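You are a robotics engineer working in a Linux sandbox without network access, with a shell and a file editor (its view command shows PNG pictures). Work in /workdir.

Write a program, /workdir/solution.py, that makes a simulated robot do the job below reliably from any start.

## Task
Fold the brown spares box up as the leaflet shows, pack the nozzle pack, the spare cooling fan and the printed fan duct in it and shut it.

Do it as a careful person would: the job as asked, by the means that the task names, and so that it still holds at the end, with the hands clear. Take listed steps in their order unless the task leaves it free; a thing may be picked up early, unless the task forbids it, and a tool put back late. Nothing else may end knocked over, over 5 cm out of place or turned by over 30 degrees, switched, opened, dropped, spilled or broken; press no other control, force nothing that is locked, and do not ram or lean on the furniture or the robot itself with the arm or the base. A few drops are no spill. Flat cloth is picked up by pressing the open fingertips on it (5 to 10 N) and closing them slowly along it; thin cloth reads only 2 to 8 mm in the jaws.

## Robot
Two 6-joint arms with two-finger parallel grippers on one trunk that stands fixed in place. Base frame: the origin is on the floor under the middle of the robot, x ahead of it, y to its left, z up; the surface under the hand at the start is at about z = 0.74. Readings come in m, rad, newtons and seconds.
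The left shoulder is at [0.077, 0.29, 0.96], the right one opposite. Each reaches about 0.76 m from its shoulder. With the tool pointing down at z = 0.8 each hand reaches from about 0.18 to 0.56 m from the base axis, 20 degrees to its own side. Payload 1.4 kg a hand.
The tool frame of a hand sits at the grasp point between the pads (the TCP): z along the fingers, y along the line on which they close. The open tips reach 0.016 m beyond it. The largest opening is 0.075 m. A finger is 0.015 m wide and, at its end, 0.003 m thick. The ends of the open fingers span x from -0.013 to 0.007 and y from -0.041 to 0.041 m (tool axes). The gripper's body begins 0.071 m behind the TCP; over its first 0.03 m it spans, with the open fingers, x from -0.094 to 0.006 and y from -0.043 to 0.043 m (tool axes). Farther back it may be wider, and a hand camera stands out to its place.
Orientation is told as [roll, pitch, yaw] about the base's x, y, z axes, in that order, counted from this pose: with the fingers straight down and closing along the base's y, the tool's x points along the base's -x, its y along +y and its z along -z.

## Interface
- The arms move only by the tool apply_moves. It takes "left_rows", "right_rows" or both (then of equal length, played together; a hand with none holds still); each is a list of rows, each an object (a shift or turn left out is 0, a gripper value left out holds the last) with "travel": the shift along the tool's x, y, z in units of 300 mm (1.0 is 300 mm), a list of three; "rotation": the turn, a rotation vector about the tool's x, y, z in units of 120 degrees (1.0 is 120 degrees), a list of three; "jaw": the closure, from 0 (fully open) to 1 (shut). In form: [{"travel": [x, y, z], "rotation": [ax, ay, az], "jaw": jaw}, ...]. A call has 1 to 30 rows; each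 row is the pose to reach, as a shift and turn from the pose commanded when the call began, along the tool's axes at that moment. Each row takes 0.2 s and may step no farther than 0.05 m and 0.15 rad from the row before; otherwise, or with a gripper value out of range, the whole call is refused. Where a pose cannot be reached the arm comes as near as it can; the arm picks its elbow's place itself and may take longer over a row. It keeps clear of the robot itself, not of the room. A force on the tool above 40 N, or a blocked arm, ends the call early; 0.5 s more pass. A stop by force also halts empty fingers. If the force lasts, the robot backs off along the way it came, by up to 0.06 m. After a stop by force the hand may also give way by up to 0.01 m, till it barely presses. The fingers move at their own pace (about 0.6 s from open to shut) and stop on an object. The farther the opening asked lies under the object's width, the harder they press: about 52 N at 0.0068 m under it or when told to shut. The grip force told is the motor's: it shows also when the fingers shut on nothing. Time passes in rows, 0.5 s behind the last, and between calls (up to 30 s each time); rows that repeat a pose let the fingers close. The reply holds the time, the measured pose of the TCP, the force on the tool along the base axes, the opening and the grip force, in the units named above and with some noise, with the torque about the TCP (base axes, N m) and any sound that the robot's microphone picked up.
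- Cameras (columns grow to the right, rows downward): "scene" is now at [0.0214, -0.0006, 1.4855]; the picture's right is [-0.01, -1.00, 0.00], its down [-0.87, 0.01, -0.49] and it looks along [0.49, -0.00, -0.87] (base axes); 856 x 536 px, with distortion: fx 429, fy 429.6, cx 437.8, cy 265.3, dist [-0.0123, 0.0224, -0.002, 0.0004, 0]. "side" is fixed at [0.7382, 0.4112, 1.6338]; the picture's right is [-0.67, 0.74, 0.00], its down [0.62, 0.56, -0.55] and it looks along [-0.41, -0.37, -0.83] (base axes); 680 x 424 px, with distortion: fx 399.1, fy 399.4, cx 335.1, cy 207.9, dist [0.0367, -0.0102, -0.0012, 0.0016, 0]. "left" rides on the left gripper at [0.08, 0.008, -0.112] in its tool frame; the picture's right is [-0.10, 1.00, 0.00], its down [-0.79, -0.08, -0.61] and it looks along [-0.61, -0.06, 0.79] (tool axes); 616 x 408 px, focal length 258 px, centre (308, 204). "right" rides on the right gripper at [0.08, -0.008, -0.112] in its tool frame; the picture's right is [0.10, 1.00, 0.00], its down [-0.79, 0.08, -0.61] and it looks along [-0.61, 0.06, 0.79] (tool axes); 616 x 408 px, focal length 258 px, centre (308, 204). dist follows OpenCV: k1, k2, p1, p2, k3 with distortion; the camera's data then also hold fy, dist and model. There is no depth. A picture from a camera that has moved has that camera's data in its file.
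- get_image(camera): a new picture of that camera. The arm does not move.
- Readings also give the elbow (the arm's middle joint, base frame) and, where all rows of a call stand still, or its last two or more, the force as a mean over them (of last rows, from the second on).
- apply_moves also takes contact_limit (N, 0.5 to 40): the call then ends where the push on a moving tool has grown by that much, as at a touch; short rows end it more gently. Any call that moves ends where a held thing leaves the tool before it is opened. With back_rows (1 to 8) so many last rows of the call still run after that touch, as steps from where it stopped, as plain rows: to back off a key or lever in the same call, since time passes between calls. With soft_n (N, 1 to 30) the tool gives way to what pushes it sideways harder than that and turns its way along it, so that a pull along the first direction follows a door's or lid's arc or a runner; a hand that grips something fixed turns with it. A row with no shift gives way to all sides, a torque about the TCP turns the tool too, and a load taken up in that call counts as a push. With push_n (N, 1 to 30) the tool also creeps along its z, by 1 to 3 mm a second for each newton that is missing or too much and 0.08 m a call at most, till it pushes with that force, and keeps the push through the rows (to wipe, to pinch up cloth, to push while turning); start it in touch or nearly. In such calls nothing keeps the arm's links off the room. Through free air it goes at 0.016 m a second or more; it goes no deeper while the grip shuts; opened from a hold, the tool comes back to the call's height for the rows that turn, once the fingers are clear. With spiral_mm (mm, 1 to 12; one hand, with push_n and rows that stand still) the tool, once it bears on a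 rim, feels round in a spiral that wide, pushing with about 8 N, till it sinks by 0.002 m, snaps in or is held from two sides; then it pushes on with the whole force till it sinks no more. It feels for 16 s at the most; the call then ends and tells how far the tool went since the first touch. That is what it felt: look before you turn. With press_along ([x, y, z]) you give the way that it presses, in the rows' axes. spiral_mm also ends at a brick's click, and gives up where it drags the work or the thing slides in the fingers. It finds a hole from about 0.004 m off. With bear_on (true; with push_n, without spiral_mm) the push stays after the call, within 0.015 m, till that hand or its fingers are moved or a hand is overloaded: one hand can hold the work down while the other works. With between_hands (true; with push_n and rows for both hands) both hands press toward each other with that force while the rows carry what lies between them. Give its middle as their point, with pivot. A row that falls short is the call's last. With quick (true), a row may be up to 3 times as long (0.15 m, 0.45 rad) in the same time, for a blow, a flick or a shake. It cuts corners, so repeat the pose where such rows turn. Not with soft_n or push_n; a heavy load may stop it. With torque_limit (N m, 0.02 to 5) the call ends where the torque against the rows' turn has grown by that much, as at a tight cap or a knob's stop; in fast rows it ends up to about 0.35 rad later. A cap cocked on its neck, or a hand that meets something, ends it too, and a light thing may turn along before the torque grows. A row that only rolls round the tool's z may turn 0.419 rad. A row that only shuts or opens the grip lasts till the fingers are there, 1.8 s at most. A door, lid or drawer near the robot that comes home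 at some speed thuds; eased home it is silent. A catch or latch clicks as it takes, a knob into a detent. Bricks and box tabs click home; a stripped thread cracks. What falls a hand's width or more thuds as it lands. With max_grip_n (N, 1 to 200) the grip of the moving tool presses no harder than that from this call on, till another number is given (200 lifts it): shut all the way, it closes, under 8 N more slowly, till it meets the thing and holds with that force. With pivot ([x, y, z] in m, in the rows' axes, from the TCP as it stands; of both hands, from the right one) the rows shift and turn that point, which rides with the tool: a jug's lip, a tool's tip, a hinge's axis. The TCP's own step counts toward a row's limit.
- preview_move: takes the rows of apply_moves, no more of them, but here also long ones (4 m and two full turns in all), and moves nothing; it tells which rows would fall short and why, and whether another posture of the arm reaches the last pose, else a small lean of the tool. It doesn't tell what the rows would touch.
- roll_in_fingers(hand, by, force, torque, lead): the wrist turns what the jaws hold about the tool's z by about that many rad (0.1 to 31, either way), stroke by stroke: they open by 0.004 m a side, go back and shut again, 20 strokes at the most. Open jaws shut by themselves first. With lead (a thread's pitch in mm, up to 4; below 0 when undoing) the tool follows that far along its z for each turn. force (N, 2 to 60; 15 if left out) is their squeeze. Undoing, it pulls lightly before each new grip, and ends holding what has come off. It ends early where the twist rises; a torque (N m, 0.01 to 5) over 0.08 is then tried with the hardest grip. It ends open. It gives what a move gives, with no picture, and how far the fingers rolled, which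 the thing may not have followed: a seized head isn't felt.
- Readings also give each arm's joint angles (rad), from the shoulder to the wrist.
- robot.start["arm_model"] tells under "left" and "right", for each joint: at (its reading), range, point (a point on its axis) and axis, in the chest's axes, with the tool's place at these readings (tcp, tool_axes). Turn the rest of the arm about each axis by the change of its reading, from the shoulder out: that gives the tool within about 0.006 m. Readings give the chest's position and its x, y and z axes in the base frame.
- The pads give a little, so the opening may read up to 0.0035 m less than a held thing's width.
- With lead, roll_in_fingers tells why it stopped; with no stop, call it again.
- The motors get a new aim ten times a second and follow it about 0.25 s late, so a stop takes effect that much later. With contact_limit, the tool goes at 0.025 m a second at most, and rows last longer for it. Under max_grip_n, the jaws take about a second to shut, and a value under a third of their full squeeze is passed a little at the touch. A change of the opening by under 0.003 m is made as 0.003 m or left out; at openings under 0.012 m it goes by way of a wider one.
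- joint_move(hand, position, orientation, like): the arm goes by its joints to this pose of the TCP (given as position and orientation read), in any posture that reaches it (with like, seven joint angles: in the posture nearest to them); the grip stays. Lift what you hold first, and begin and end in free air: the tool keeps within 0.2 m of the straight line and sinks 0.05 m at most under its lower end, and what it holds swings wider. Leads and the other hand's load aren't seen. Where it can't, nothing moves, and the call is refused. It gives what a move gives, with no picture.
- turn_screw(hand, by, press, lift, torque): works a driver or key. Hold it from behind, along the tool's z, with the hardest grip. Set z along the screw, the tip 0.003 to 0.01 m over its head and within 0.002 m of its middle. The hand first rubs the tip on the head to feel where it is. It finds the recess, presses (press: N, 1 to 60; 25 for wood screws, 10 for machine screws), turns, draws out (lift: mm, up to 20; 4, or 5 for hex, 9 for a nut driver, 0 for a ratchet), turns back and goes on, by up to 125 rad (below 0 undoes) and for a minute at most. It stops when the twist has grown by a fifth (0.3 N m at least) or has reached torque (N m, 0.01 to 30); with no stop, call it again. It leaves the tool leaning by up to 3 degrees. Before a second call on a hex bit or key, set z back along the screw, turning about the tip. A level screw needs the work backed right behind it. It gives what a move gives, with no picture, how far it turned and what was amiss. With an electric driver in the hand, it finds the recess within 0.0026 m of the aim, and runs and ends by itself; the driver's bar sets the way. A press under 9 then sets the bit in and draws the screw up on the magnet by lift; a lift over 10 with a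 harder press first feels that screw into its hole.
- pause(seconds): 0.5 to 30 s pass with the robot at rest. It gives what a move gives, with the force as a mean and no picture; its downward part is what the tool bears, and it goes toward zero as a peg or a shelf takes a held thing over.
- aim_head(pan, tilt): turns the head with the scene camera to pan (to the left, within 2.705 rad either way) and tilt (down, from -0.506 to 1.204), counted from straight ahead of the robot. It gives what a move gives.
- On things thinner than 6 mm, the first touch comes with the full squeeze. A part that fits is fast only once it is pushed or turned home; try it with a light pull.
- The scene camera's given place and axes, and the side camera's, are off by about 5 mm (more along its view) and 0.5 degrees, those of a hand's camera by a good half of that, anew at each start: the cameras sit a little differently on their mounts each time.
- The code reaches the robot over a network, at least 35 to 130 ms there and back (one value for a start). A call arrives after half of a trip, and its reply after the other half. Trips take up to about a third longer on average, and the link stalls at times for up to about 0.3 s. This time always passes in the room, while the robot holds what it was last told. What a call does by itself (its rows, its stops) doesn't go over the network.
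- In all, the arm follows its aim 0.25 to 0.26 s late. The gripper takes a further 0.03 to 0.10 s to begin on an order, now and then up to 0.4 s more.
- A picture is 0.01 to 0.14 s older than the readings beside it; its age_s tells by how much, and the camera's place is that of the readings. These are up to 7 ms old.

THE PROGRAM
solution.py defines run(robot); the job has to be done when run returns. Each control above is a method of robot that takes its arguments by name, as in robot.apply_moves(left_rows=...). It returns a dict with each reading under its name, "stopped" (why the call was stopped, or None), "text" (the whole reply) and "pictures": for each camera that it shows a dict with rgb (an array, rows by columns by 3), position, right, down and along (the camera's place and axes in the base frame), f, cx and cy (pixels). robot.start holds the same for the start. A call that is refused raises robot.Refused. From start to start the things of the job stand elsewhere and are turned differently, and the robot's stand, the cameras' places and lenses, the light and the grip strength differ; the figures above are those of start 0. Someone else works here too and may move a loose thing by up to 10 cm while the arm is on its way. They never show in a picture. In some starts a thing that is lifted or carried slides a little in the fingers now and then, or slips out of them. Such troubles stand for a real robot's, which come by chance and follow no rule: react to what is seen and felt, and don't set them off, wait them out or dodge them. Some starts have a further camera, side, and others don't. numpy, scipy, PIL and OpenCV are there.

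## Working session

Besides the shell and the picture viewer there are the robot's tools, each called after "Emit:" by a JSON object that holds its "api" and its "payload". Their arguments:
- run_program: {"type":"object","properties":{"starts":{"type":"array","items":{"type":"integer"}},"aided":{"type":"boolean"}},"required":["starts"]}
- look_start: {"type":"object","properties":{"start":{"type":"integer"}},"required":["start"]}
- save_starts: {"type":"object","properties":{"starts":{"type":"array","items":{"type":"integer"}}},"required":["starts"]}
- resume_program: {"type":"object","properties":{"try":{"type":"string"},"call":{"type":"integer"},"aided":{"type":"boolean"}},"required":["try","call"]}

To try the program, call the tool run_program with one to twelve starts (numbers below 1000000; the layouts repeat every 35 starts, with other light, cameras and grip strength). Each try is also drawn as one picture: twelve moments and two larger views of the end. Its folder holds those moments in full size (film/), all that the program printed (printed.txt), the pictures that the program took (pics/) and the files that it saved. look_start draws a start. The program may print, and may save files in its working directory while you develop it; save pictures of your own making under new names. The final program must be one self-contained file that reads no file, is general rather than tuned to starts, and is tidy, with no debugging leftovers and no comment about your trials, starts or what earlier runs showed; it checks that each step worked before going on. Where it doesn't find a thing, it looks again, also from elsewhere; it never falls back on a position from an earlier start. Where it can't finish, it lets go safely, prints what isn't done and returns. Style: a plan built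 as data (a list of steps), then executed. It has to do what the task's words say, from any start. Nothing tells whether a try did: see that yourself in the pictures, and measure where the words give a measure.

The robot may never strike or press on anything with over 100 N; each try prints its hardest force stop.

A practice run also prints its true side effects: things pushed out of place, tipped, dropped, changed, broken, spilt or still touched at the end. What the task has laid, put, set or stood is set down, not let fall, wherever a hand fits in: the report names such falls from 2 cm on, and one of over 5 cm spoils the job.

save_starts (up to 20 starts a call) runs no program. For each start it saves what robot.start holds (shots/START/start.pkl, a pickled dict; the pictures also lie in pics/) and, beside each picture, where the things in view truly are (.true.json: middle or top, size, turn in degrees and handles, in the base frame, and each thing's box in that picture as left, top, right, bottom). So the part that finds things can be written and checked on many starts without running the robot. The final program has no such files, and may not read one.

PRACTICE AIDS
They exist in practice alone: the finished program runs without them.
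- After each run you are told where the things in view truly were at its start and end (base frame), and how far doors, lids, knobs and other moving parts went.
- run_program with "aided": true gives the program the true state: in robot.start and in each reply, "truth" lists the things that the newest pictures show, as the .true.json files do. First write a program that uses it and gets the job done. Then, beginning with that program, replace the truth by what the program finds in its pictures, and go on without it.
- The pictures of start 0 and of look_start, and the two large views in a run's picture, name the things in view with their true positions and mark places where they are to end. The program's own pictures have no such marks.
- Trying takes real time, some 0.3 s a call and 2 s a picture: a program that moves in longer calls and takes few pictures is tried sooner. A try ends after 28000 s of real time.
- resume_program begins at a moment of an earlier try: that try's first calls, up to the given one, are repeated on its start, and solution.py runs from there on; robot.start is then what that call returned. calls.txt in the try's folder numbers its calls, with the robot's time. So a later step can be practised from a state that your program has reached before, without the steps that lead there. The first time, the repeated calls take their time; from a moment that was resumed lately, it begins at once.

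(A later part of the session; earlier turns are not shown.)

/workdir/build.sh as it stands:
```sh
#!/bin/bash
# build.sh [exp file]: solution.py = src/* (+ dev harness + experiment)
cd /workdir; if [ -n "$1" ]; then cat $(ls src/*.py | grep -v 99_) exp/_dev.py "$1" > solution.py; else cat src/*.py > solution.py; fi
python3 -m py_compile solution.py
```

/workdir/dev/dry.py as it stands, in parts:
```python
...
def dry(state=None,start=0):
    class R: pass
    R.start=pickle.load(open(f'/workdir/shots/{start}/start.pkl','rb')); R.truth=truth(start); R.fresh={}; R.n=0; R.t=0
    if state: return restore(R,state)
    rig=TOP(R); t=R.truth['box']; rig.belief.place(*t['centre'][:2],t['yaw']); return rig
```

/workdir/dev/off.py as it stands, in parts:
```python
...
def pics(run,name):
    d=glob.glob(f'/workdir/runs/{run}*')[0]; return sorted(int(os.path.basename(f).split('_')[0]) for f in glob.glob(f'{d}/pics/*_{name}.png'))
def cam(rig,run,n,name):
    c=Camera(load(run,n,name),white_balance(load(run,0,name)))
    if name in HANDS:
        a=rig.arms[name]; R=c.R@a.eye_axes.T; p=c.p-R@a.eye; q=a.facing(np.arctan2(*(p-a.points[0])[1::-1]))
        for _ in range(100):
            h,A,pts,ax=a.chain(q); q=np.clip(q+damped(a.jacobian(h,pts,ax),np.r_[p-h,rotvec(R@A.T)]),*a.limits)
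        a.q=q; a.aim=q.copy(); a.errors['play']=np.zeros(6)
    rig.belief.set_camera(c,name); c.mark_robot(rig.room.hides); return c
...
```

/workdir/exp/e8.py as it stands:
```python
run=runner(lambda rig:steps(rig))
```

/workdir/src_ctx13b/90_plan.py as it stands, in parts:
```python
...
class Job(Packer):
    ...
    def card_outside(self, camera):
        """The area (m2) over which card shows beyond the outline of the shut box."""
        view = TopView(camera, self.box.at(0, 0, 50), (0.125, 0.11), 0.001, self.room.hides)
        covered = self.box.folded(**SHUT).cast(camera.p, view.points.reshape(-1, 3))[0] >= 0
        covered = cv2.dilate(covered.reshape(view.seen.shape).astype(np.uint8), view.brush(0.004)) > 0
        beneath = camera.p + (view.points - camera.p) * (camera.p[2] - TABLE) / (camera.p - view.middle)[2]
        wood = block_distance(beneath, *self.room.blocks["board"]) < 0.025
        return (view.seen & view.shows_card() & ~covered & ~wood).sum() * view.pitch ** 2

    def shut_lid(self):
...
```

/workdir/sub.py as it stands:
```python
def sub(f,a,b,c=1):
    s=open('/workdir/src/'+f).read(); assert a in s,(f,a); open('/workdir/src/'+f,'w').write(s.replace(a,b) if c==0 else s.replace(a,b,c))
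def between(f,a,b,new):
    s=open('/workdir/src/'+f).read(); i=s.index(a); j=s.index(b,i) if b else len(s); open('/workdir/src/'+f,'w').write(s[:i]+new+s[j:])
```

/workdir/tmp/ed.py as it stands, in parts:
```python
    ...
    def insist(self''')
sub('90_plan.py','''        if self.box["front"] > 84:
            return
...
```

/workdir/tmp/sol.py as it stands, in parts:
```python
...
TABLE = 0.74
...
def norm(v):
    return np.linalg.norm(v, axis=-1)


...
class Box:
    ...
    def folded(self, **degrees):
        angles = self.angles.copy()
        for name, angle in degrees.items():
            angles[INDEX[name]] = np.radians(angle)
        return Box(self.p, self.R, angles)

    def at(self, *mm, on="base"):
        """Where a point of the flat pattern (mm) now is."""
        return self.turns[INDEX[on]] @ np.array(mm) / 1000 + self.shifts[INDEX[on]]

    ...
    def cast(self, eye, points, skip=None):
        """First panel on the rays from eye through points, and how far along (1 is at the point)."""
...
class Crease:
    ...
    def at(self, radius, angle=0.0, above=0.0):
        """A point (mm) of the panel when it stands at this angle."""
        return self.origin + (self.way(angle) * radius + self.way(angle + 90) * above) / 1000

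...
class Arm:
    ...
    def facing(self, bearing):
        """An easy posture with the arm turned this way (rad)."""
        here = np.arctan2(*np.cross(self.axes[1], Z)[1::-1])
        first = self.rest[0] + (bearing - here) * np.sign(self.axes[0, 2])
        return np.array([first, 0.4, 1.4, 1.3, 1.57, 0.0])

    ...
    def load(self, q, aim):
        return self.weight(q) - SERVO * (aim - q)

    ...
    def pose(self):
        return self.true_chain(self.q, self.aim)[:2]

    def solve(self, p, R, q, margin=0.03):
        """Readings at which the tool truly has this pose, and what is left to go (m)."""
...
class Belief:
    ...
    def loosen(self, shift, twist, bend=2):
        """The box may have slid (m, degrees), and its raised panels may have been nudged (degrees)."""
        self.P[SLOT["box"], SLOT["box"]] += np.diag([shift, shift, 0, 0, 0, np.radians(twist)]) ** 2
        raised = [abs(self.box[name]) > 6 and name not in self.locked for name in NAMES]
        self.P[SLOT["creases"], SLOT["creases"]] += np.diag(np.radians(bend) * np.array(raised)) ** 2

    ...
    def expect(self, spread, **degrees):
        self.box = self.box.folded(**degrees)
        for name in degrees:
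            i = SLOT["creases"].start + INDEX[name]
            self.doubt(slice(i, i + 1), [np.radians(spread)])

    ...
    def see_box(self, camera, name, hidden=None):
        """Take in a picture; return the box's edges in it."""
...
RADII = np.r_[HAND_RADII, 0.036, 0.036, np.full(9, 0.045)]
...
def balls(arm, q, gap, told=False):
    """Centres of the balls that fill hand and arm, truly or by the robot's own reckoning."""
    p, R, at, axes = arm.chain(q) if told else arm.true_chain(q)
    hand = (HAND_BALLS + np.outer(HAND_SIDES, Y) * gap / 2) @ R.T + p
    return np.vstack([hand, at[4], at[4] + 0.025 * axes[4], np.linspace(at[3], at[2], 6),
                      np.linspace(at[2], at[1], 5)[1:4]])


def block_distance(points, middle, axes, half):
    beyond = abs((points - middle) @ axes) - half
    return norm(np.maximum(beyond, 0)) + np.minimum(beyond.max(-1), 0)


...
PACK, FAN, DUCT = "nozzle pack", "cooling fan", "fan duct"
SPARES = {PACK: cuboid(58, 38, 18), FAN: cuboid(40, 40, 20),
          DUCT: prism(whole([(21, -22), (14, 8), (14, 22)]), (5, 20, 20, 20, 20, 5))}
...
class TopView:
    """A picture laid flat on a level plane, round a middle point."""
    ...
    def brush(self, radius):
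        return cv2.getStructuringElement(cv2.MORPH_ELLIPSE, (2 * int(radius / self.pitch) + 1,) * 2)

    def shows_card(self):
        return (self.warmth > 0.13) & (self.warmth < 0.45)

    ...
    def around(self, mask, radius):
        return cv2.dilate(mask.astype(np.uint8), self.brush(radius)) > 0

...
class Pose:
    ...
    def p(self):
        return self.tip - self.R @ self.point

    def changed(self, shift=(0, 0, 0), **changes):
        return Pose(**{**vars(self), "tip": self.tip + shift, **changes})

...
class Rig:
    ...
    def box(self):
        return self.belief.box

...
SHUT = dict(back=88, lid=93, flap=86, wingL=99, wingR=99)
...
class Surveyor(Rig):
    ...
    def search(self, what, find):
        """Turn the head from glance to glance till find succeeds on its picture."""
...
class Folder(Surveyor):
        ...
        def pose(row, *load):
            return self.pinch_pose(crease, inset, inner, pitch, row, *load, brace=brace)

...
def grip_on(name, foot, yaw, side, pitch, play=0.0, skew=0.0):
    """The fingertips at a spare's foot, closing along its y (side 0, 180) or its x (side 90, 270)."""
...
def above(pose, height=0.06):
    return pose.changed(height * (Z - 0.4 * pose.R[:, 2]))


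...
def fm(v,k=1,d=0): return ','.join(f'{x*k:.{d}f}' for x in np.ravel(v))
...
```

```bash
cd /workdir && cat src/55_survey.py
```

```text
# ---------------------------------------------------------------- getting ready

GLANCES = ((0.1, 1.0), (0.5, 1.0), (-0.4, 1.0), (0.1, 0.75))      # pan and tilt of the head
ROLL = dict(front=90, top=90, inner=90)
SHUT = dict(back=88, lid=93, flap=86, wingL=99, wingR=99)
ROLL_CHOICES = [ROLL, *[dict(front=front, top=35, inner=83) for front in (54, 70)],
                *[dict(front=front, top=2, inner=88) for front in (35, 54)]]
LID_CHOICES = [SHUT, dict(back=87, lid=83, flap=55), dict(back=85, lid=65, flap=60),
               *[dict(back=back, lid=lid, flap=60) for back in (50, 68, 85) for lid in (20, 45)],
               *[dict(back=back, lid=0, flap=60) for back in (0, 16, 32, 48)]]
FOLD_CHOICES = [LID_CHOICES, ROLL_CHOICES, *[[{name: angle} for angle in range(0, 101, 16)] for name in NAMES[1:]]]
BLANK_MIDDLE = (0, 50, 0)


class Surveyor(Rig):
    """Finds the things on the table."""

    def __init__(self, robot):
        super().__init__(robot)
        self.table_edge, self.glance, self.spares = 0.0, None, {}
        self.stowed = {}          # place (mm) and yaw in the box of each spare that is packed
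        self.carrying = None      # name of the spare in the right hand, with the side and pitch of the grip

    def park(self, *hands):
        for hand in hands or HANDS:
            side = 1 if hand == "left" else -1
            R = tool_axes(-Z, camera=np.array([-1, -0.6 * side, 0]))
            self.go(hand, Pose((0.30, side * 0.48, 0.98), R, 0.0 if self.carrying and hand == "right" else OPEN))

    def search(self, what, find):
        """Turn the head from glance to glance till find succeeds on its picture."""
        for glance in sorted(GLANCES, key=lambda g: g != self.glance):
            if glance != self.glance:
                self.take(self.robot.aim_head(pan=glance[0], tilt=glance[1]))
                self.belief.forget_scene()
                self.glance = glance
            if find(self.picture("scene")):
                return
        raise Setback(f"the {what} is not to be seen")

    def unsure(self):
        """The choices of angles for the creases that were being bent when last seen."""
        return next((choices for choices in FOLD_CHOICES if self.belief.spread(next(iter(choices[0]))) > 20), [{}])

    def find_box(self, camera):
        box = self.box
        view = TopView(camera, (*box.p[:2], TABLE), (0.3, 0.5), 0.004, self.room.hides)
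        if "board" in self.room.blocks:
            view.seen &= block_distance(view.points, *self.room.blocks["board"]) > 0.006
        card, on_table = view.shows_card(), view.points[..., 0] > self.table_edge
        shapes = [[(box.folded(**choice).corners(name) - box.p) @ box.R for name in NAMES] for choice in self.unsure()]
        for most in (40,) if self.belief.locked else (40, 180) if box.angles.any() else (180,):
            yaws = round(box.yaw) + np.arange(-most, most, 4)
            fit, foot, yaw = max((view.find(card, shape, yaws, 0.016, on_table) for shape in shapes), key=itemgetter(0))
            log('  box',f'{fit:.2f}',fm(foot,1e3),yaw)
            if fit > 0.7:
                break
        if fit > 0.4:
            self.belief.place(foot[0], foot[1], yaw)
        return fit > 0.4

    def find_surroundings(self, camera):
        view = TopView(camera, (0.5, 0.0, TABLE), (0.4, 0.65), 0.004, self.room.hides)
        mat = view.points[view.shows_mat()]
        self.table_edge = (np.percentile(mat[:, 0], 1) if len(mat) > 500 else self.box.p[0] - 0.1) - 0.017
        contrast, leaflet = find_leaflet(camera, self.box.p, self.room.hides)
        view.seen &= self.box.distance(view.points) > 0.008
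        fit, foot, yaw = view.find(view.warmth > 0.13, [BOARD], range(0, 180, 3), 0.012,
                                   view.points[..., 0] > self.table_edge)
        log('  room',f'{contrast:.3f}',fm(leaflet,1,3),f'board {fit:.2f}',fm(foot,1e3),yaw,f'edge {self.table_edge:.3f}')
        self.room.blocks.update(leaflet=leaflet_block(*leaflet), board=block_round(BOARD, foot, yaw))
        return contrast > 0.04 and fit > 0.45

    def ground(self, place):
        """The point of the board or else the table under this place."""
        on_board = block_distance(np.r_[place[:2], TABLE + 0.004], *self.room.blocks["board"]) < 0
        return np.r_[place[:2], TABLE + BOARD[:, 2].max() * on_board]

    def hides_spares(self, eye, points):
        share = np.minimum(self.box.cast(eye, points)[1], 1)
        return self.room.hides(eye, points) | (eye[2] + share * (points[:, 2] - eye[2]) > TABLE + 0.03)

    def match_spare(self, name, camera, middle, reach, pitch, yaws):
        view = TopView(camera, middle, reach, pitch, self.hides_spares)
        return view.find(view.shows(name), [SPARES[name]], yaws, 0.008, view.points[..., 0] > self.table_edge)

    def find_spare(self, name, camera, near=None, reach=0.3, pitch=0.002):
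        near = self.room.blocks["board"][0] if near is None else near
        fit, foot, yaw = self.match_spare(name, camera, self.ground(near), reach, pitch, range(0, ALIKE[name], 4))
        log('  spare',name,f'{fit:.2f}',fm(foot,1e3),yaw)
        if fit > 0.45:
            self.note_spare(name, self.ground(foot), yaw)
        return fit > 0.45

    def range_spare(self, name, camera):
        """Correct the place of a spare by its size in the picture; returns how much higher it seems than it is."""
        (foot, yaw), matches = self.spares[name], []
        for rise in np.arange(-0.016, 0.021, 0.004):
            middle = foot + (camera.p - foot) * rise / (camera.p - foot)[2]
            fit, place, turned = self.match_spare(name, camera, middle, 0.1, 0.001, yaw + np.arange(-8, 9, 4))
            matches.append((fit - 100 * rise ** 2, rise, place, turned))
        log('  range',fm([m[0] for m in matches],100),fm(max(matches)[2],1e3),max(matches)[3])
        _, rise, place, turned = max(matches)
        self.note_spare(name, place - rise * Z, turned)
        return rise

    def note_spare(self, name, foot, yaw):
        self.spares[name], self.room.blocks[name] = (foot, yaw), block_round(SPARES[name], foot, yaw)

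    def survey(self):
        self.park()
        self.search("box", self.find_box)
        self.look("scene")
        self.search("leaflet, the board or a spare", lambda camera: self.find_surroundings(camera)
                    and all([self.find_spare(name, camera) for name in SPARES]))

    def view(self, hand="left"):
        """Bring a hand's camera to where it overlooks the whole box."""
        middle = self.box.at(0, 70, 0)
        toward = unit((middle - self.arms[hand].points[0]) * (1, 1, 0))
        facing = about(Z, np.degrees(np.arcsin(toward[1])))
        poses = [Pose(middle + height * Z - back * toward, facing @ about(Y, pitch) @ DOWN)
                 for back in (0.06, 0.12, 0.18, 0.24)
                 for height, pitch in ((0.25, 0), (0.22, 0), (0.19, 0), (0.2, -15))]
        self.go(hand, max(poses, key=lambda pose: min(self.ease(hand, [pose], ()), 0.12)))

    def guesses(self, choices):
        """A guess for each choice of angles; the roll cannot stand unless its tabs have clicked."""
        return [partial(self.belief.expect, 2 if choice in (ROLL, SHUT) else 7, **choice)
                for choice in choices if choice != ROLL or "click" in self.heard]

    def refind_box(self):
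        """Find the box anew after something unforeseen, with the angles of the creases that were being bent."""
        self.search("box", self.find_box)
        self.belief.loosen(0, 0, 5)
        self.belief.distrust_arms()
        self.view()
        self.look("left", self.guesses(self.unsure()))
        self.look("left", suspects=NAMES[1:])
        self.park("left")

    def calibrate(self, hand):
        """Look at the blank from several sides, which shows how this arm's readings err."""
        side = 1 if hand == "left" else -1
        middle = self.box.at(*BLANK_MIDDLE) + (0.03 if hand == "left" else -0.13) * Y
        views = [((0, 0, 0.15), 0, 0, -15), ((0, 0.06, 0.09), 30, 25, -10), ((0.02, -0.08, 0.07), -30, -25, -10),
                 ((-0.03, 0, 0.06), -80, 0, -20), ((0, 0.04, 0.05), -20, -25, -25), ((-0.05, 0.05, 0.07), -50, 15, -30)]
        seen = []
        for shift, yaw, roll, pitch in views:
            R = about(Z, side * yaw) @ about(X, side * roll) @ about(Y, pitch) @ DOWN
            for nearer in (0, 0.05, 0.1):
                pose = Pose(middle + np.array(shift) * (1, side, 1), R)
                pose = pose.changed(nearer * unit((self.arms[hand].points[0] - middle) * (1, 1, 0)))
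                if self.ease(hand, [pose]) > 0.1:
                    self.go(hand, pose)
                    seen.append(self.look(hand))
                    break
        self.park(hand)
        if len(seen) < 3:
            raise Setback(f"the {hand} arm does not reach the box")
        self.belief.see_fingers(seen, hand)
```

```bash
cd /workdir && grep -n "  outside" runs/*/log.txt | awk '{print $1,$3,$4}' | sed 's/runs.//; s/.log.txt//' | tr '\n' ';'; echo; cat > tmp/o2.py <<'E'
import sys; sys.path.insert(0,'/workdir/dev')
from off import *
import re
sol.log=lambda *a:None
for run in sys.argv[1:]:
    d=glob.glob(f'/workdir/runs/{run}')[0]
    marks=sorted(int(re.search(r'mark_(\d+)',f)[1]) for f in glob.glob(d+'/mark_*.pkl') if re.search(r'mark_(\d+)',f))
    if not marks: print(run,'no marks'); continue
    rig=dry(f'{run}:{marks[-1]}'); n=pics(run,'right')[-1]
    try: c=cam(rig,run,n,'right')
    except Exception as e: print(run,'err',e); continue
    self=rig; camera=c
    rig.belief.loosen(0.008,3); rig.belief.expect(2,**SHUT)
    rig.belief.see_box(c,'right',rig.room.hides)
    view = TopView(camera, self.box.at(0, 0, 50), (0.125, 0.11), 0.001, self.room.hides)
    cov = (self.box.folded(**SHUT).cast(camera.p, view.points.reshape(-1, 3))[0] >= 0).reshape(view.seen.shape)
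    covered = view.around(cov,0.004)
    beneath = camera.p + (view.points - camera.p) * (camera.p[2] - TABLE) / (camera.p - view.middle)[2]
    wood = block_distance(beneath, *self.room.blocks["board"]) < 0.025
    m=view.seen & view.shows_card() & ~covered & ~wood
    lid=np.median(view.light[cov&view.seen])
    card=cv2.morphologyEx((view.seen & view.shows_card()).astype(np.uint8),cv2.MORPH_OPEN,view.brush(0.002))>0
    m2=card&~covered&~wood
    m3=m&(view.light>0.3*lid)
    print(run,marks[-1],n,m.sum(),'open',m2.sum(),'bright',m3.sum(),'both',(m2&m3).sum(),'lid',int(lid),'rel',np.round(np.percentile(view.light[m]/lid,[10,50,90]),2) if m.any() else '')
E
./build.sh exp/e8.py; python3 tmp/o2.py 087_start95 087_start86 087_start76 087_start72 085_start64 087_start85
```

```text
071_start13:399: 0 88,95;071_start14:431: 113 89,95;071_start18:379: 0 89,88;071_start2:395: 79 89,95;071_start6:370: 0 89,90;072_start22:402: 0 89,92;072_start35:366: 0 89,89;072_start47:404: 0 89,94;072_start54:421: 221 89,91;072_start59:397: 47 89,94;074_start44:391: 0 90,89;074_start50:395: 96 89,95;074_start51:387: 0 88,95;074_start61:358: 0 89,95;074_start62:434: 0 90,89;077_start60:29: 6515 87,91;078_start60:47: 97 90,89;079_start36:363: 0 89,94;079_start38:376: 0 89,89;079_start39:356: 0 89,89;079_start40:368: 0 89,95;079_start42:419: 0 90,89;081_start43:127: 0 91,88;082_start45:388: 0 90,89;082_start46:374: 2 89,90;082_start52:359: 142 88,95;082_start55:389: 0 89,95;082_start58:372: 0 89,89;085_start56:423: 0 89,89;085_start63:358: 0 89,89;085_start64:370: 88 89,95;085_start65:375: 0 90,88;085_start66:349: 0 89,89;085_start68:389: 82 88,94;087_start104:377: 0 88,95;087_start72:372: 86 88,95;087_start76:371: 100 89,91;087_start79:369: 0 89,89;087_start85:391: 54 89,95;087_start86:383: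 146 89,95;087_start88:359: 0 89,89;087_start95:349: 305 89,94;087_start95:357: 305 90,88;087_start95:365: 276 91,88;
087_start95 28 530 269 open 69 bright 243 both 65 lid 303 rel [0.3  0.33 0.35]
087_start86 28 559 139 open 129 bright 120 both 110 lid 349 rel [0.29 0.36 0.4 ]
087_start76 28 539 68 open 0 bright 46 both 0 lid 295 rel [0.16 0.33 0.37]
087_start72 28 536 86 open 0 bright 53 both 0 lid 308 rel [0.23 0.32 0.47]
085_start64 28 535 117 open 0 bright 73 both 0 lid 323 rel [0.23 0.34 0.42]
087_start85 28 568 58 open 0 bright 0 both 0 lid 410 rel [0.12 0.18 0.26]
```

```bash
cd /workdir && ls runs | tail -60 | tr '\n' ' '; grep -l "flap does not go in\|not shut with" runs/*/log.txt; python3 tmp/o2.py 074_start60 077_start60 2>&1 | tail -5
```

```text
070_start12 070_start19 070_start34 070_start6 071_start13 071_start14 071_start18 071_start2 071_start22 071_start6 072_start22 072_start35 072_start47 072_start50 072_start54 072_start59 073_start50 074_start44 074_start50 074_start51 074_start60 074_start61 074_start62 076_start60 077_start60 078_start60 079_start36 079_start38 079_start39 079_start40 079_start42 079_start43 080_start43 081_start43 082_start45 082_start46 082_start52 082_start55 082_start56 082_start58 083_start58 084_start56 085_start56 085_start63 085_start64 085_start65 085_start66 085_start67 085_start68 086_start67 087_start104 087_start72 087_start76 087_start79 087_start84 087_start85 087_start86 087_start88 087_start89 087_start95 runs/070_start12/log.txt
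runs/074_start60/log.txt
runs/076_start60/log.txt
runs/077_start60/log.txt
runs/078_start60/log.txt
runs/084_start56/log.txt
runs/087_start95/log.txt
Traceback (most recent call last):
  File "/workdir/tmp/o2.py", line 9, in <module>
    rig=dry(f'{run}:{marks[-1]}'); n=pics(run,'right')[-1]
                                     ~~~~~~~~~~~~~~~~~^^^^
IndexError: list index out of range
```

```bash
cd /workdir && for r in 070_start12 074_start60 076_start60 077_start60 078_start60 084_start56; do echo $r $(ls runs/$r | tr '\n' ' ' | cut -c1-100) :: $(ls runs/$r/pics 2>/dev/null| grep 'png' | tail -6 | tr '\n' ' '); done; df -h /workdir | tail -1
```

```text
070_start12 calls.txt film.png log.txt mark_0.pkl mark_1.pkl mark_10.pkl mark_11.pkl mark_12.pkl mark_13.pkl mar ::
074_start60 calls.txt film.png log.txt mark_0.pkl mark_1.pkl mark_10.pkl mark_11.pkl mark_12.pkl mark_13.pkl mar ::
076_start60 calls.txt film film.png log.txt ov pics printed.txt solution.py :: 858_left.png 859_left.png 861_scene.png 863_right.png 873_right.png 953_scene.png
077_start60 calls.txt film film.png log.txt ov pics printed.txt solution.py :: 581_left.png 582_left.png 584_scene.png 586_right.png 596_right.png 671_scene.png
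078_start60 calls.txt film film.png log.txt mark_28.pkl ov pics printed.txt solution.py :: 572_left.png 573_left.png 575_scene.png 577_right.png 594_right.png 619_right.png
084_start56 calls.txt film film.png log.txt mark_23.pkl mark_24.pkl mark_25.pkl mark_26.pkl mark_27.pkl ov pics :: 856_left.png 857_left.png 859_scene.png 861_right.png 875_right.png 945_scene.png
/dev/vda        252G  5.0G   77G   7% /
```

```bash
cd /workdir && sed -n 20,36p runs/077_start60/log.txt | cut -c1-160; ls runs/077_start60/pics | grep png | tr '\n' ' '; grep -n "outside" runs/084_start56/log.txt; python3 - <<'E'
import cv2,numpy as np
ims=[cv2.imread(f) for f in ['runs/087_start86/pics/559_right.png','runs/087_start95/pics/530_right.png']]
cv2.imwrite('tmp/a.png',np.hstack(ims))
E
```

```text
500 push 15 70 l:-1,30,64 e -1,1,-1 dR -0,1,0 F 1,2,15 g54/4 | r:-8,-73,56 e -8,-13,-1 dR -3,2,-0 F -5,-3,0 g0/0 | box -6,-1,-0 y0 t0 flap=79 lid=74
502 push 18 82 l:-2,31,56 e -2,2,-9 dR 1,1,0 F 3,-0,14 g55/4 | r:-5,-60,59 e -5,0,2 dR -0,1,-0 F -7,-4,-1 g0/0 | box -6,-1,-0 y0 t0 back=87 flap=32 lid=88 bearL
503 out l:-2,29,54 e -2,2,-3 dR 1,0,0 F -2,0,6 g54/2 | r:-1,-91,64 e -1,1,-2 dR -0,0,-0 F 3,2,-1 g0/0 | box -6,-1,-0 y0 t0 back=89 flap=38 lid=86
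504 home 84 l:-2,30,54 e -2,4,3 dR 0,0,0 F -3,2,11 g55/5 | r:-1,-91,64 e -1,1,-2 dR -0,0,-0 F 2,2,-0 g0/0 | box -6,-1,-0 y0 t0 
505 home 84 l:-2,29,54 e -2,3,3 dR -0,1,0 F -4,-0,12 g55/6 | r:-1,-91,64 e -1,1,-2 dR -0,0,-0 F 3,2,-1 g0/0 | box -6,-1,-0 y0 t0 
506 home 83 l:-1,29,55 e -1,3,4 dR -0,1,0 F -3,2,15 g55/6 | r:-1,-91,64 e -1,1,-2 dR -0,0,-0 F 2,1,-0 g0/0 | box -6,-1,-0 y0 t0 flap=35
507 home 84 l:-2,28,55 e -2,2,4 dR -0,1,0 F -1,1,16 g55/6 | r:-1,-91,64 e -1,1,-2 dR -0,0,-0 F 2,2,-0 g0/0 | box -6,-1,-0 y0 t0 flap=32
509 off l:-1,79,94 e 1,1,-1 dR 0,-0,0 F 0,-1,-1 g75/0 | r:-1,-91,64 e -1,1,-2 dR -0,0,-0 F 3,2,-0 g0/0 | box -6,-6,-0 y0 t0 lid=53 back=55 flap=49
    look 512 r 230/501 1,6,-1 [0/0] bearL=99/89 back=87/52 lid=91/51 flap=86/49
  outside 6515 87,91
!! SETBACK the lid is not shut with its wings and flap inside shut_lid
512 at l:-93,358,239 e -2,4,0 dR 0,0,-0 F 2,1,1 g75/0 | r:-111,-67,195 e -2,-3,-5 dR -1,1,-0 F 5,6,1 g75/0 | box -4,2,-0 y0 t0 lid=51 back=52
  box 0.66 415,123,740 4
    look 519 l 388/494 -1,-12,0 [0/0] bearL=99/89
    look 520 l 380/491 0,0,0 [0/0] bearL=98/89
  room 0.111 0.691,0.125,3.960 board 0.89 620,-218,740 87 edge 0.299
  sweep (-1, 0) 0.25516186400034857
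522_scene.png 524_right.png 537_right.png 574_right.png 579_scene.png 581_left.png 582_left.png 584_scene.png 586_right.png 596_right.png 671_scene.png 
```

View /workdir/tmp/a.png

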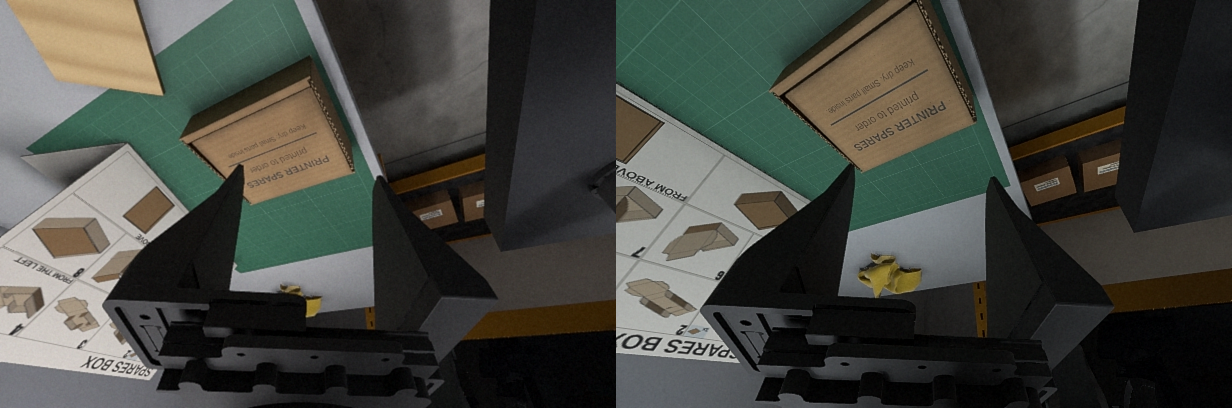

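```bash
cd /workdir && cat > tmp/p.py <<'E'
from sub import *
sub('90_plan.py','''        covered = cv2.dilate(covered.reshape(view.seen.shape).astype(np.uint8), view.brush(0.004)) > 0
        beneath = camera.p + (view.points - camera.p) * (camera.p[2] - TABLE) / (camera.p - view.middle)[2]
        wood = block_distance(beneath, *self.room.blocks["board"]) < 0.025
        return (view.seen & view.shows_card() & ~covered & ~wood).sum() * view.pitch ** 2
''','''        covered = view.around(covered.reshape(view.seen.shape), 0.004)
        beneath = camera.p + (view.points - camera.p) * (camera.p[2] - TABLE) / (camera.p - view.middle)[2]
        plain = (block_distance(beneath, *self.room.blocks["board"]) > 0.025) & (beneath[..., 0] > self.table_edge)
        return (view.seen & view.shows_card() & plain & ~covered).sum() * view.pitch ** 2
''')
E
PYTHONPATH=. python3 tmp/p.py; ./lg.sh 087_start89 14 52 170; cat tmp/s1.py; ./lg.sh 087_start84 420 445 170
```

```text
 look 16 l 187/232 -2,-1,2 
 look 18 l 181/242 -1,-1,-1 
== mark 1 call 19 t=37
-- 2 look again @19
 box 0.88 526,59,740 38
 look 23 s 292/352 
== mark 2 call 24 t=38
-- 3 raise one side @24
 pinch sideR start 0 inset 3 b0.0 0 -1 -30 45 [50. 45. 50.]
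 look 26 l 135/184 -3,-1,1 [32/33] 
 29 bent l:81,-10,7 e -3,-10,6 F 2,-3,24 g46/3 | box 4,3,-0 y-0 sideR=47
 31 off l:84,0,63 e 0,0,-3 F -5,7,-1 g60/0 | box 4,3,1 y-0 sideR=24
 look 32 l 111/116 -0,-1,1 [29/30] 
 pinch sideR start 23 inset 18 b0.0 0 -1 -30 60 [155. 60. 8.]
 look 34 l 127/132 -1,-1,1 [32/33] 
 37 bent l:72,-4,1 e 3,-4,-0 F 3,0,24 g40/8 | box 4,5,-0 y-1 sideR=98
 39 off l:71,2,63 e 2,2,-3 F -1,0,-1 g32/0 | box -12,7,1 y-2 sideR=62
 look 40 l 130/142 15,-1,0 [64/66] 
== mark 3 call 40 t=97
-- 4 lay the box ready @40
 slide ('sideR', 0, 0, 1) 0 4 451,210,741
!! SETBACK the left arm cannot move the box slide_box < lay_box
 40 at l:86,2,62 e 2,4,-3 F -1,0,-1 g32/0 | r:-494,-297,238 e 0,-1,-0 F 1,-0,0 g75/0 | box 2,3,1 y0 
 box 0.89 514,53,740 37
 look 48 l 231/252 -4,1,-0 [19/20] 
 look 49 l 231/251 -0,-0,-0 [19/20] 
 slide ('sideR', 0, 0, 1) 0 4 451,210,741
!! SETBACK the left arm cannot move the box slide_box < lay_box < recover
 54 at l:82,476,239 e 1,5,1 F 4,-0,1 g75/0 | r:-494,-296,238 e 1,1,-1 F -0,-2,0 g75/0 | box 2,2,1 y0 
import sys; sys.path.insert(0,'/workdir/dev')
from dry import *
rig=dry('087_start89:3'); a=rig.arms['left']
def why(pose,touch=NAMES):
    q=rig.posture('left',pose,1); q,short=a.solve(pose.p,pose.R,a.facing(np.arctan2(*(pose.p-a.points[0])[1::-1])))
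    P=balls(a,q,pose.gap)
    return f'short {short*1e3:.0f} lim {fm(np.minimum(q-a.limits[0],a.limits[1]-q),1,1)} '+' '.join(f'{k[:4]} {1e3*(block_distance(P,*b)-RADII).min():.0f}' for k,b in rig.room.blocks.items() if k in('trunk','leaflet'))
for ang in (62,75,86):
  for pitch,flip in ((0,1),(20,1),(-20,1),(0,-1),(20,-1),(-20,-1)):
    print(ang,pitch,flip,why(held(rig.box.folded(sideR=ang),'sideR',(119,0),180+pitch,flip)))
rig=dry('087_start89:2')
h=a.points[0]+0.38*X; print([norm(Crease(rig.box,s).origin-h) for s in ('sideL','sideR')])
 range 64,72,77,79,78,74,68,62,56,50 647,-116,745 272
532 down r:213,-253,11 e 1,1,3 F -2,-1,1 g54/0 | box -2,7,-0 y2 
533 shut r:215,-253,11 e 3,2,2 F 1,1,-0 g30/14 | box -2,7,-0 y2 
534 lifted r:194,-257,82 e -1,-2,-4 F 2,0,-1 g30/14 | box -2,7,-0 y2 
 look 536 r 119/226 1,0,1 [13/27] top=90/80 inner=90/99
537 set r:-31,48,6 e 0,-1,2 F -2,-3,3 g30/14 | box -2,7,-0 y2 
539 off r:-32,30,92 e -1,1,-3 F -3,-2,-1 g40/0 | box -2,7,-0 y2 
 look 541 r 387/589 -0,-1,-1 [32/37] top=90/80 inner=90/99
== mark 26 call 541 t=1698
-- 27 pack the nozzle pack @541
 move nozzle pack None
 move nozzle pack None
!! SETBACK the right arm does not reach the nozzle pack take_spare < pack
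541 at l:-146,342,237 e -1,-1,-2 F 0,-0,-0 g75/0 | r:-109,-75,199 e 1,-2,-1 F 6,10,3 g75/0 | box -2,7,-0 y2 
 box 0.87 454,150,740 0
 look 548 l 406/491 7,10,-0 [28/29] top=90/80 inner=90/99
 look 549 l 407/492 0,0,0 [28/29] top=90/80 inner=90/99
 move nozzle pack None
 move nozzle pack None
!! SETBACK the right arm does not reach the nozzle pack take_spare < pack
552 at l:-144,340,236 e 1,0,-2 F 3,1,1 g75/0 | r:-158,-622,237 e -2,-2,-2 F -0,-1,-0 g75/0 | box -3,3,-0 y1 
EXC RuntimeError('too many setbacks') setback_log:2499 < carry_out:2383 < steps:2504 < <lambda>:2507
552 end l:-144,340,236 e 1,0,-2 F 3,1,1 g75/0 | r:-158,-622,237 e -2,-2,-2 F -0,-1,-0 g75/0 | box -3,3,-0 y1 
```

```bash
cd /workdir && cat src/45_room.py; sed -n 1,154p src/20_arm.py
```

```text
# ---------------------------------------------------------------- keeping clear

def hand_balls():
    """Balls that fill the hand: centre with the jaws shut, side that it opens to, radius."""
    rows = []
    for depth in (0.0015, 0.007, 0.013, 0.020, 0.027, 0.035, 0.044, 0.054, 0.064, 0.074):
        r = np.interp(depth, (0, 0.026, 0.046, 0.066), (0.003, 0.007, 0.015, 0.024)) / 2
        for x in np.linspace(0.007 - r, r - 0.005 - 0.93 * depth, 2 + int(depth / 0.016)):
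            rows += [(x, side * r, REACH - depth, side, r) for side in (-1, 1)]
    rows += [(x, y, -0.087, 0, 0.017) for x in (-0.079, -0.056, -0.032, -0.009) for y in (-0.03, 0, 0.03)]
    rows += [(-0.044, 0, -0.115, 0, 0.033), (-0.044, 0, -0.15, 0, 0.033)]
    rows += [(0.08, 0, -0.112, 0, 0.022), (0.045, 0, -0.122, 0, 0.012), (0.015, 0, -0.122, 0, 0.012)]
    rows = np.array(rows)
    return rows[:, :3], rows[:, 3], rows[:, 4]


HAND_BALLS, HAND_SIDES, HAND_RADII = hand_balls()
RADII = np.r_[HAND_RADII, 0.036, 0.036, np.full(9, 0.045)]
FINGER_BALLS = np.r_[HAND_SIDES != 0, np.zeros(11, bool)]


def balls(arm, q, gap, told=False):
    """Centres of the balls that fill hand and arm, truly or by the robot's own reckoning."""
    p, R, at, axes = arm.chain(q) if told else arm.true_chain(q)
    hand = (HAND_BALLS + np.outer(HAND_SIDES, Y) * gap / 2) @ R.T + p
    return np.vstack([hand, at[4], at[4] + 0.025 * axes[4], np.linspace(at[3], at[2], 6),
                      np.linspace(at[2], at[1], 5)[1:4]])


def block_distance(points, middle, axes, half):
    beyond = abs((points - middle) @ axes) - half
    return norm(np.maximum(beyond, 0)) + np.minimum(beyond.max(-1), 0)


TRUNK = np.array([-0.037, 0, 0.437]), np.eye(3), np.array([0.2, 0.42, 0.437])
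LEAFLET_SIZE, LEAFLET_LEAN = np.array([0.006, 0.42, 0.297]), 30


def leaflet_block(x, y, yaw):
    """The leaflet, from the middle of its foot."""
    axes = about(Z, yaw) @ about(Y, LEAFLET_LEAN)
    return np.array([x, y, TABLE]) + axes[:, 2] * LEAFLET_SIZE[2] / 2, axes, LEAFLET_SIZE / 2


class Room:
    """What the arms have to keep clear of."""

    def __init__(self, arms):
        self.arms, self.blocks = arms, {"trunk": TRUNK}
        self.dice = np.random.default_rng(0)
        self.laden = None      # the hand that holds a spare
        self.spacing = 0.012   # room that the robot wants between its arms

    def apart(self, hand, q, gap, others, strain=0.0):
        """Least room to the other arm in these (readings, gap); the robot's own check goes by where an arm is aimed."""
        arm, other, rooms = self.arms[hand], self.arms[OTHER[hand]], []
        for told, aim, wanted in ((False, q, 0.015), (True, q + strain, self.spacing)):
            points = balls(arm, aim, gap, told)[:, None]
            rooms += [(norm(points - balls(other, *state, told)) - RADII - RADII[:, None]).min() - wanted
                      for state in others]
        return min(rooms)

    def clearance(self, hand, q, gap, box=None):
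        """Least room round the arm; without a box, the fingers may touch the table."""
        points = balls(self.arms[hand], q, gap)
        room = points[:, 2] - TABLE + (FINGER_BALLS if box is None else 0)
        for block in self.blocks.values():
            room = np.minimum(room, block_distance(points, *block))
        if box is not None:
            room = np.minimum(room, box.distance(points))
        return (room - RADII).min()

    def route(self, hand, first, last, gap, box, margin=0.025):
        """Postures that lead from first to last through free air."""
        arm, other = self.arms[hand], self.arms[OTHER[hand]]

        def room_at(q):
            return min(self.clearance(hand, q, gap, box), self.apart(hand, q, gap, [(other.q, other.gap)]))

        def free(a, b):
            for share in self.dice.permutation(np.linspace(0, 1, int(abs(b - a).max() / 0.03) + 2)):
                q = a + (b - a) * share
                wanted = min(margin, *(room + 0.03 * abs(q - end).max() for room, end in zip(ends, (first, last))))
                if room_at(q) < wanted:
                    return False
            return True

        def raised(q, lift):
            p, R = arm.true_chain(q)[:2]
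            return arm.solve(p + lift, R, q, 0.15)[0]

        ends = [room_at(q) - 0.002 for q in (first, last)]
        if free(first, last):
            return [last]
        for attempt in range(60):
            lifts = Z * (0.04 + 0.02 * min(attempt, 6)) + self.dice.normal(size=(2, 3)) * 0.05 * (attempt > 4)
            a, b = raised(first, lifts[0]), raised(last, lifts[1])
            middle = raised((a + b) / 2, Z * 0.05 + self.dice.normal(size=3) * 0.06) if attempt > 15 else (a + b) / 2
            if free(first, a) and free(b, last) and free(a, middle) and free(middle, b):
                return [a, middle, b, last]
        raise Setback(f"the {hand} arm finds no free way")

    def hides(self, eye, points):
        """Which points an arm hides from the eye."""
        hidden = np.zeros(len(points), bool)
        length = norm(points - eye)
        rays = (points - eye) / length[:, None]
        for hand, arm in self.arms.items():
            centres = np.vstack([balls(arm, arm.q, arm.gap), arm.pose()[0]]) - eye
            radii = np.r_[RADII, arm.gap / 2 * (hand == self.laden)]
            ahead = rays @ centres.T
            inside = norm(centres) ** 2 - ahead ** 2 < (1.2 * radii + 0.004 * (radii > 0)) ** 2
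            hidden |= (inside & (ahead > radii) & (ahead < length[:, None]) & (norm(centres) > 1.6 * radii)
                       & (norm(centres) > 0.045)).any(1)
        return hidden


# ---------------------------------------------------------------- arms

JOINTS = [0, 1, 3, 4, 5, 6]                       # of the seven told, the third is fixed
SERVO = np.array([80, 80, 80, 10, 10, 10.0])      # N m per rad
REACH = 0.016                                     # fingertips beyond the TCP
OPEN = 0.075

# What is estimated of an arm, with its spread at the outset.
ERRORS = {
    "zero": np.radians([1.5, 1.5, 1.5, 2, 2, 2]),                 # joint zeros
    "foot": np.array([0.007, 0.007, 0.005, 0.01, 0.01, 0.01]),    # place of the arm's foot
    "mount": np.array([0.003, 0.003, 0.003, 0.006, 0.006, 0.006]),  # hand camera
    "flex": np.array([1e-6, 0.0007, 0.0015, 0.004, 0.006, 1e-6]),   # rad per N m between motor and link
    "play": np.array([0.002, 0.0015, 0.0015, 0.003, 0.004, 0.004]),  # the rest, valid near one posture
}
USUAL_FLEX = np.array([0.001, 0.001, 0.0012, 0.012, 0.012, 0.012])
FRICTION = np.array([0.0032, 0.0062, 0.0055, 0.004, 0.0038, 0.0038])    # rad by which a joint trails
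BACKLASH = np.array([0.003, 0, 0, 0, 0.001, 0.0005])


def damped(J, error):
    """A bounded least-squares step of the joints."""
    step = np.linalg.solve(J.T @ J + 5e-5 * np.eye(6), J.T @ error)
    return step * 0.4 / max(0.4, abs(step).max())


class Arm:
    """Kinematics of one arm, as read and as it truly is."""

    def __init__(self, hand, start):
        model, chest = start["arm_model"][hand], np.array(start["chest position"], float)
        self.hand = hand
        self.rest = np.array(model["at"])[JOINTS]
        self.limits = np.array(model["range"])[JOINTS].T
        self.points = np.array(model["point"])[JOINTS] + chest
        self.axes = unit(np.array(model["axis"])[JOINTS])
        self.tcp, self.tool = np.array(model["tcp"]) + chest, squared_up(model["tool_axes"])
        self.skews = np.array([skew(a) for a in self.axes])
        self.errors = {name: np.zeros(6) for name in ERRORS}
        p, R = read_pose(start, hand)
        camera = Camera(start["pictures"][hand])
        self.eye, self.eye_axes = R.T @ (camera.p - p), R.T @ camera.R
        self.read(start)
        self.aim_at(self.q, self.told)
        self.adrift = False          # a stop leaves the commanded pose known only roughly

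    def read(self, reply):
        self.q = np.array(reply[self.hand + "_joint angles"])[JOINTS]
        self.told = read_pose(reply, self.hand)
        self.gap = reply[self.hand + "_finger_gap"]
        self.grip = reply[self.hand + "_grip_force"]
        self.force = np.array(reply[self.hand + "_contact_force"])

    def aim_at(self, q, told):
        self.wanted, self.aim, self.aim_pose, self.lead = q, q, told, np.zeros(6)

    def rows(self, path):
        """Rows that take the joints along the path, each aimed ahead by what its friction holds back."""
        (origin, axes), rows, self.aims = self.aim_pose, [], []
        for q, gap in path:
            self.lead = np.clip(self.lead + 2.5 * (q - self.wanted), -FRICTION, FRICTION)
            self.wanted, self.aim = q, np.clip(q + self.lead, self.limits[0] + 0.005, self.limits[1] - 0.005)
            p, R = self.aim_pose = self.chain(self.aim)[:2]
            self.aims.append((self.wanted, self.aim, self.aim_pose))
            rows.append({"travel": (axes.T @ (p - origin) / 0.3).tolist(),
                         "rotation": (rotvec(axes.T @ R) / np.radians(120)).tolist(),
                         "jaw": float(np.clip(1 - gap / OPEN, 0, 1))})
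        return rows

    def facing(self, bearing):
        """An easy posture with the arm turned this way (rad)."""
        here = np.arctan2(*np.cross(self.axes[1], Z)[1::-1])
        first = self.rest[0] + (bearing - here) * np.sign(self.axes[0, 2])
        return np.array([first, 0.4, 1.4, 1.3, 1.57, 0.0])

    def chain(self, q):
        """TCP, tool axes, joint points and joint axes by the model alone."""
        d = (q - self.rest)[:, None, None]
        steps = np.eye(3) + np.sin(d) * self.skews + (1 - np.cos(d)) * self.skews @ self.skews
        R, t, points, axes = np.eye(3), np.zeros(3), np.empty((6, 3)), np.empty((6, 3))
        for i in range(6):
            points[i], axes[i] = R @ self.points[i] + t, R @ self.axes[i]
            R = R @ steps[i]
            t = points[i] - R @ self.points[i]
        return R @ self.tcp + t, R @ self.tool, points, axes

    @staticmethod
    def jacobian(point, points, axes):
        r = point - points
        sweep = axes[:, [1, 2, 0]] * r[:, [2, 0, 1]] - axes[:, [2, 0, 1]] * r[:, [1, 2, 0]]
        return np.vstack([sweep.T, axes.T])

    def weight(self, q):
        """Torque of the arm's own weight on each joint."""
        _, R, at, axes = self.chain(q)
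        places = np.array([at[0], (at[1] + at[2]) / 2, (at[2] + at[3]) / 2, (at[3] + at[4]) / 2, at[5],
                           at[5] + 0.04 * R[:, 2]])
        weights = 9.81 * np.array([0, 1.47, 0.98, 0.47, 0.4, 0.6])
        borne = np.cumsum(weights[::-1])[::-1, None]
        lever = np.cumsum((places * weights[:, None])[::-1], 0)[::-1] - borne * at
        return axes[:, 1] * lever[:, 0] - axes[:, 0] * lever[:, 1]

    def load(self, q, aim):
        return self.weight(q) - SERVO * (aim - q)

    def slip(self, q, aim):
        """How far the links stand from their motors."""
        e = self.errors
        slack = BACKLASH * np.tanh((aim - q) / 0.002)
        return e["zero"] + e["play"] + (USUAL_FLEX + e["flex"]) * self.load(q, aim) - slack

    def true_chain(self, q, aim=None):
        p, R, points, axes = self.chain(q + self.slip(q, q if aim is None else aim))
        foot, tilt = self.points[0], turn(self.errors["foot"][3:])
        shift = foot + self.errors["foot"][:3]
        return tilt @ (p - foot) + shift, tilt @ R, (points - foot) @ tilt.T + shift, axes @ tilt.T

    def pose(self):
        return self.true_chain(self.q, self.aim)[:2]

    def solve(self, p, R, q, margin=0.03):
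        """Readings at which the tool truly has this pose, and what is left to go (m)."""
        foot, tilt = self.points[0], turn(self.errors["foot"][3:])
        p, R = tilt.T @ (p - foot - self.errors["foot"][:3]) + foot, tilt.T @ R
        low, high = self.limits[0] + margin, self.limits[1] - margin
        for _ in range(2):
            slip, last = self.slip(q, q), np.inf
            for _ in range(30):
                here, axes_here, points, axes = self.chain(q + slip)
                error = np.r_[p - here, 0.2 * rotvec(R @ axes_here.T)]
                left = norm(error)
                if left < 5e-5 or abs(last - left) < 1e-5:
                    break
                J = self.jacobian(here, points, axes) * np.array([1, 1, 1, 0.2, 0.2, 0.2])[:, None]
                step = damped(J, error)
                stuck = (q <= low) & (step < 0) | (q >= high) & (step > 0)
                if stuck.any():
                    step = damped(J * ~stuck, error)
                q, last = np.clip(q + step, low, high), left
            if left > 0.01:
                break
        return q, left

    def straining(self, q, point, force, torque):
        """How far beyond q to aim so that the tool exerts this force at point, and this torque."""
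        _, _, points, axes = self.true_chain(q)
        return self.jacobian(point, points, axes).T @ np.r_[force, torque] * (1 / SERVO + USUAL_FLEX)

    def stiffness(self, point):
        """Force per shift at a point of the tool."""
        J = self.jacobian(point, *self.true_chain(self.q)[2:])[:3]
        return np.linalg.inv(J * (1 / SERVO + USUAL_FLEX) @ J.T)
```

```bash
cd /workdir && ./build.sh exp/e8.py && cat > tmp/g1.py <<'E'
import sys; sys.path.insert(0,'/workdir/dev')
from dry import *
rig=dry('087_start84:26'); h='right'; a=rig.arms[h]
print(rig.spares[PACK], a.points[0], SPARES[PACK].max(0), {k:np.round(b[0],3) for k,b in rig.room.blocks.items()})
rig.room.blocks.pop(PACK,None)
def why(pose):
    q,short=a.solve(pose.p,pose.R,a.facing(np.arctan2(*(pose.p-a.points[0])[1::-1])))
    P=balls(a,q,pose.gap)
    return f'short {short*1e3:.0f} lim {fm(np.minimum(q-a.limits[0],a.limits[1]-q),1,1)} '+' '.join(f'{k[:4]} {1e3*(block_distance(P,*b)-RADII).min():.0f}' for k,b in rig.room.blocks.items() if k in('board','leaflet'))
for side in (0,90,180,270):
  for pitch in (-30,-45,-52,-60):
    p=grip_on(PACK,*rig.spares[PACK],side,pitch,0.024)
    w=why(p.changed(0.006*Z))
    if int(w.split()[1])<40: print(side,pitch,w,'||',why(above(p)))
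E
python3 tmp/g1.py; ls runs/087_start84/pics | grep scene.png | tr '\n' ' '
```

```text
(array([ 0.74266667, -0.10133333,  0.749     ]), 88) [ 0.0601 -0.3001  0.9192] [0.029 0.019 0.018] {'trunk': array([-0.037,  0.   ,  0.437]), 'leaflet': array([0.812, 0.258, 0.869]), 'board': array([ 0.647, -0.107,  0.744]), 'nozzle pack': array([ 0.743, -0.101,  0.758]), 'cooling fan': array([0.483, 0.166, 0.75 ]), 'fan duct': array([0.42 , 0.159, 0.75 ])}
270 -45 short 39 lim 2.7,0.5,0.1,0.9,1.3,1.8 leaf 124 boar 5 || short 29 lim 2.6,0.6,0.0,0.7,1.2,1.8 leaf 143 boar 72
270 -52 short 16 lim 2.6,0.6,0.4,1.2,1.2,1.9 leaf 114 boar 4 || short 1 lim 2.6,0.6,0.2,1.0,1.2,1.8 leaf 125 boar 74
270 -60 short 0 lim 2.6,0.6,0.6,1.5,1.2,1.9 leaf 105 boar -15 || short 0 lim 2.6,0.9,0.9,1.5,1.2,1.9 leaf 124 boar 51
000_scene.png 005_scene.png 006_scene.png 007_scene.png 027_scene.png 028_scene.png 029_scene.png 263_scene.png 268_scene.png 269_scene.png 270_scene.png 271_scene.png 295_scene.png 300_scene.png 301_scene.png 302_scene.png 303_scene.png 430_scene.png 435_scene.png 436_scene.png 437_scene.png 438_scene.png 493_scene.png 498_scene.png 499_scene.png 500_scene.png 501_scene.png 601_scene.png 606_scene.png 607_scene.png 608_scene.png 
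```

```bash
cd /workdir && grep -n "spare nozzle\|spare cool\|spare fan" runs/087_start84/log.txt | cut -c1-80 | tr '\n' ';'; echo; grep -n "spare nozzle\|move nozzle" runs/071_start14/log.txt | cut -c1-80 | tr '\n' ';'; python3 - <<'E'
import pickle,glob,json,numpy as np
rows=[]
for d in sorted(glob.glob('/workdir/shots/*'),key=lambda s:int(s.split('/')[-1])):
    s=int(d.split('/')[-1])
    try: st=pickle.load(open(d+'/start.pkl','rb'))
    except: continue
    sh=np.array(st['arm_model']['right']['point'][0])+st['chest position']
    T={}
    for f in glob.glob(d+'/pics/*.true.json'):
        j=json.load(open(f))
        for t in (j if isinstance(j,list) else j.get('things',j)):
            if t['name'] in('nozzle pack','spare cooling fan','printed fan duct'): T[t['name'][:6]]=round(np.linalg.norm((np.array(t['centre'])-sh)[:2])*1e3)
    rows.append(f"{s}:{max(T.values()) if T else None}")
print(' '.join(rows))
E
```

```text
5:  spare nozzle pack 0.70 729,-105,749 80;6:  spare cooling fan 0.73 556,-116,749 84;7:  spare fan duct 0.93 644,-110,749 272;21:  spare nozzle pack 0.72 732,-107,749 80;22:  spare cooling fan 0.73 559,-118,749 84;23:  spare fan duct 0.94 646,-112,749 272;192:  spare nozzle pack 0.71 739,-103,749 84;193:  spare cooling fan 0.73 562,-114,749 84;194:  spare fan duct 0.93 650,-110,749 276;213:  spare nozzle pack 0.68 738,-103,749 80;214:  spare cooling fan 0.72 564,-114,749 84;215:  spare fan duct 0.94 650,-108,749 272;300:  spare nozzle pack 0.71 742,-101,749 84;301:  spare cooling fan 0.72 563,-112,749 84;302:  spare fan duct 0.94 652,-108,749 276;351:  spare nozzle pack 0.72 743,-101,749 88;352:  spare cooling fan 0.73 563,-111,749 84;353:  spare fan duct 0.94 653,-107,749 276;406:  spare cooling fan 0.79 553,-124,749 0;415:  spare cooling fan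 0.69 483,166,740 68;419:  spare fan duct 0.75 638,-117,749 272;428:  spare fan duct 0.93 420,159,740 0;439:  spare nozzle pack 0.70 740,-99,749 80;
5:  spare nozzle pack 0.56 727,-104,749 80;21:  spare nozzle pack 0.56 729,-106,749 80;207:  spare nozzle pack 0.58 731,-106,749 80;383:  move nozzle pack None;384:  move nozzle pack 1.09,270.00,-52.00,20.00;385:  spare nozzle pack 0.85 727,-107,749 96;392:  spare nozzle pack 0.92 462,-409,740 60;394:  move nozzle pack 1.32,270.00,-30.00,0.00;395:  spare nozzle pack 0.89 460,-406,740 60;406:  spare nozzle pack 0.63 458,118,740 12;0:459 1:571 2:610 3:520 4:511 5:569 6:677 7:577 8:533 9:577 10:398 11:476 12:570 13:535 14:695 15:653 16:534 17:441 18:495 19:550 20:554 21:568 22:658 23:564 24:496 25:650 26:509 27:640 28:495 29:549 30:474 31:534 32:403 33:569 34:518 62:639 70:459 71:571 72:610 73:520 74:511 75:569 77:577 78:533 81:475 82:570 83:535 84:694 86:534 90:554 93:564 94:495 95:650 97:639 98:495
```

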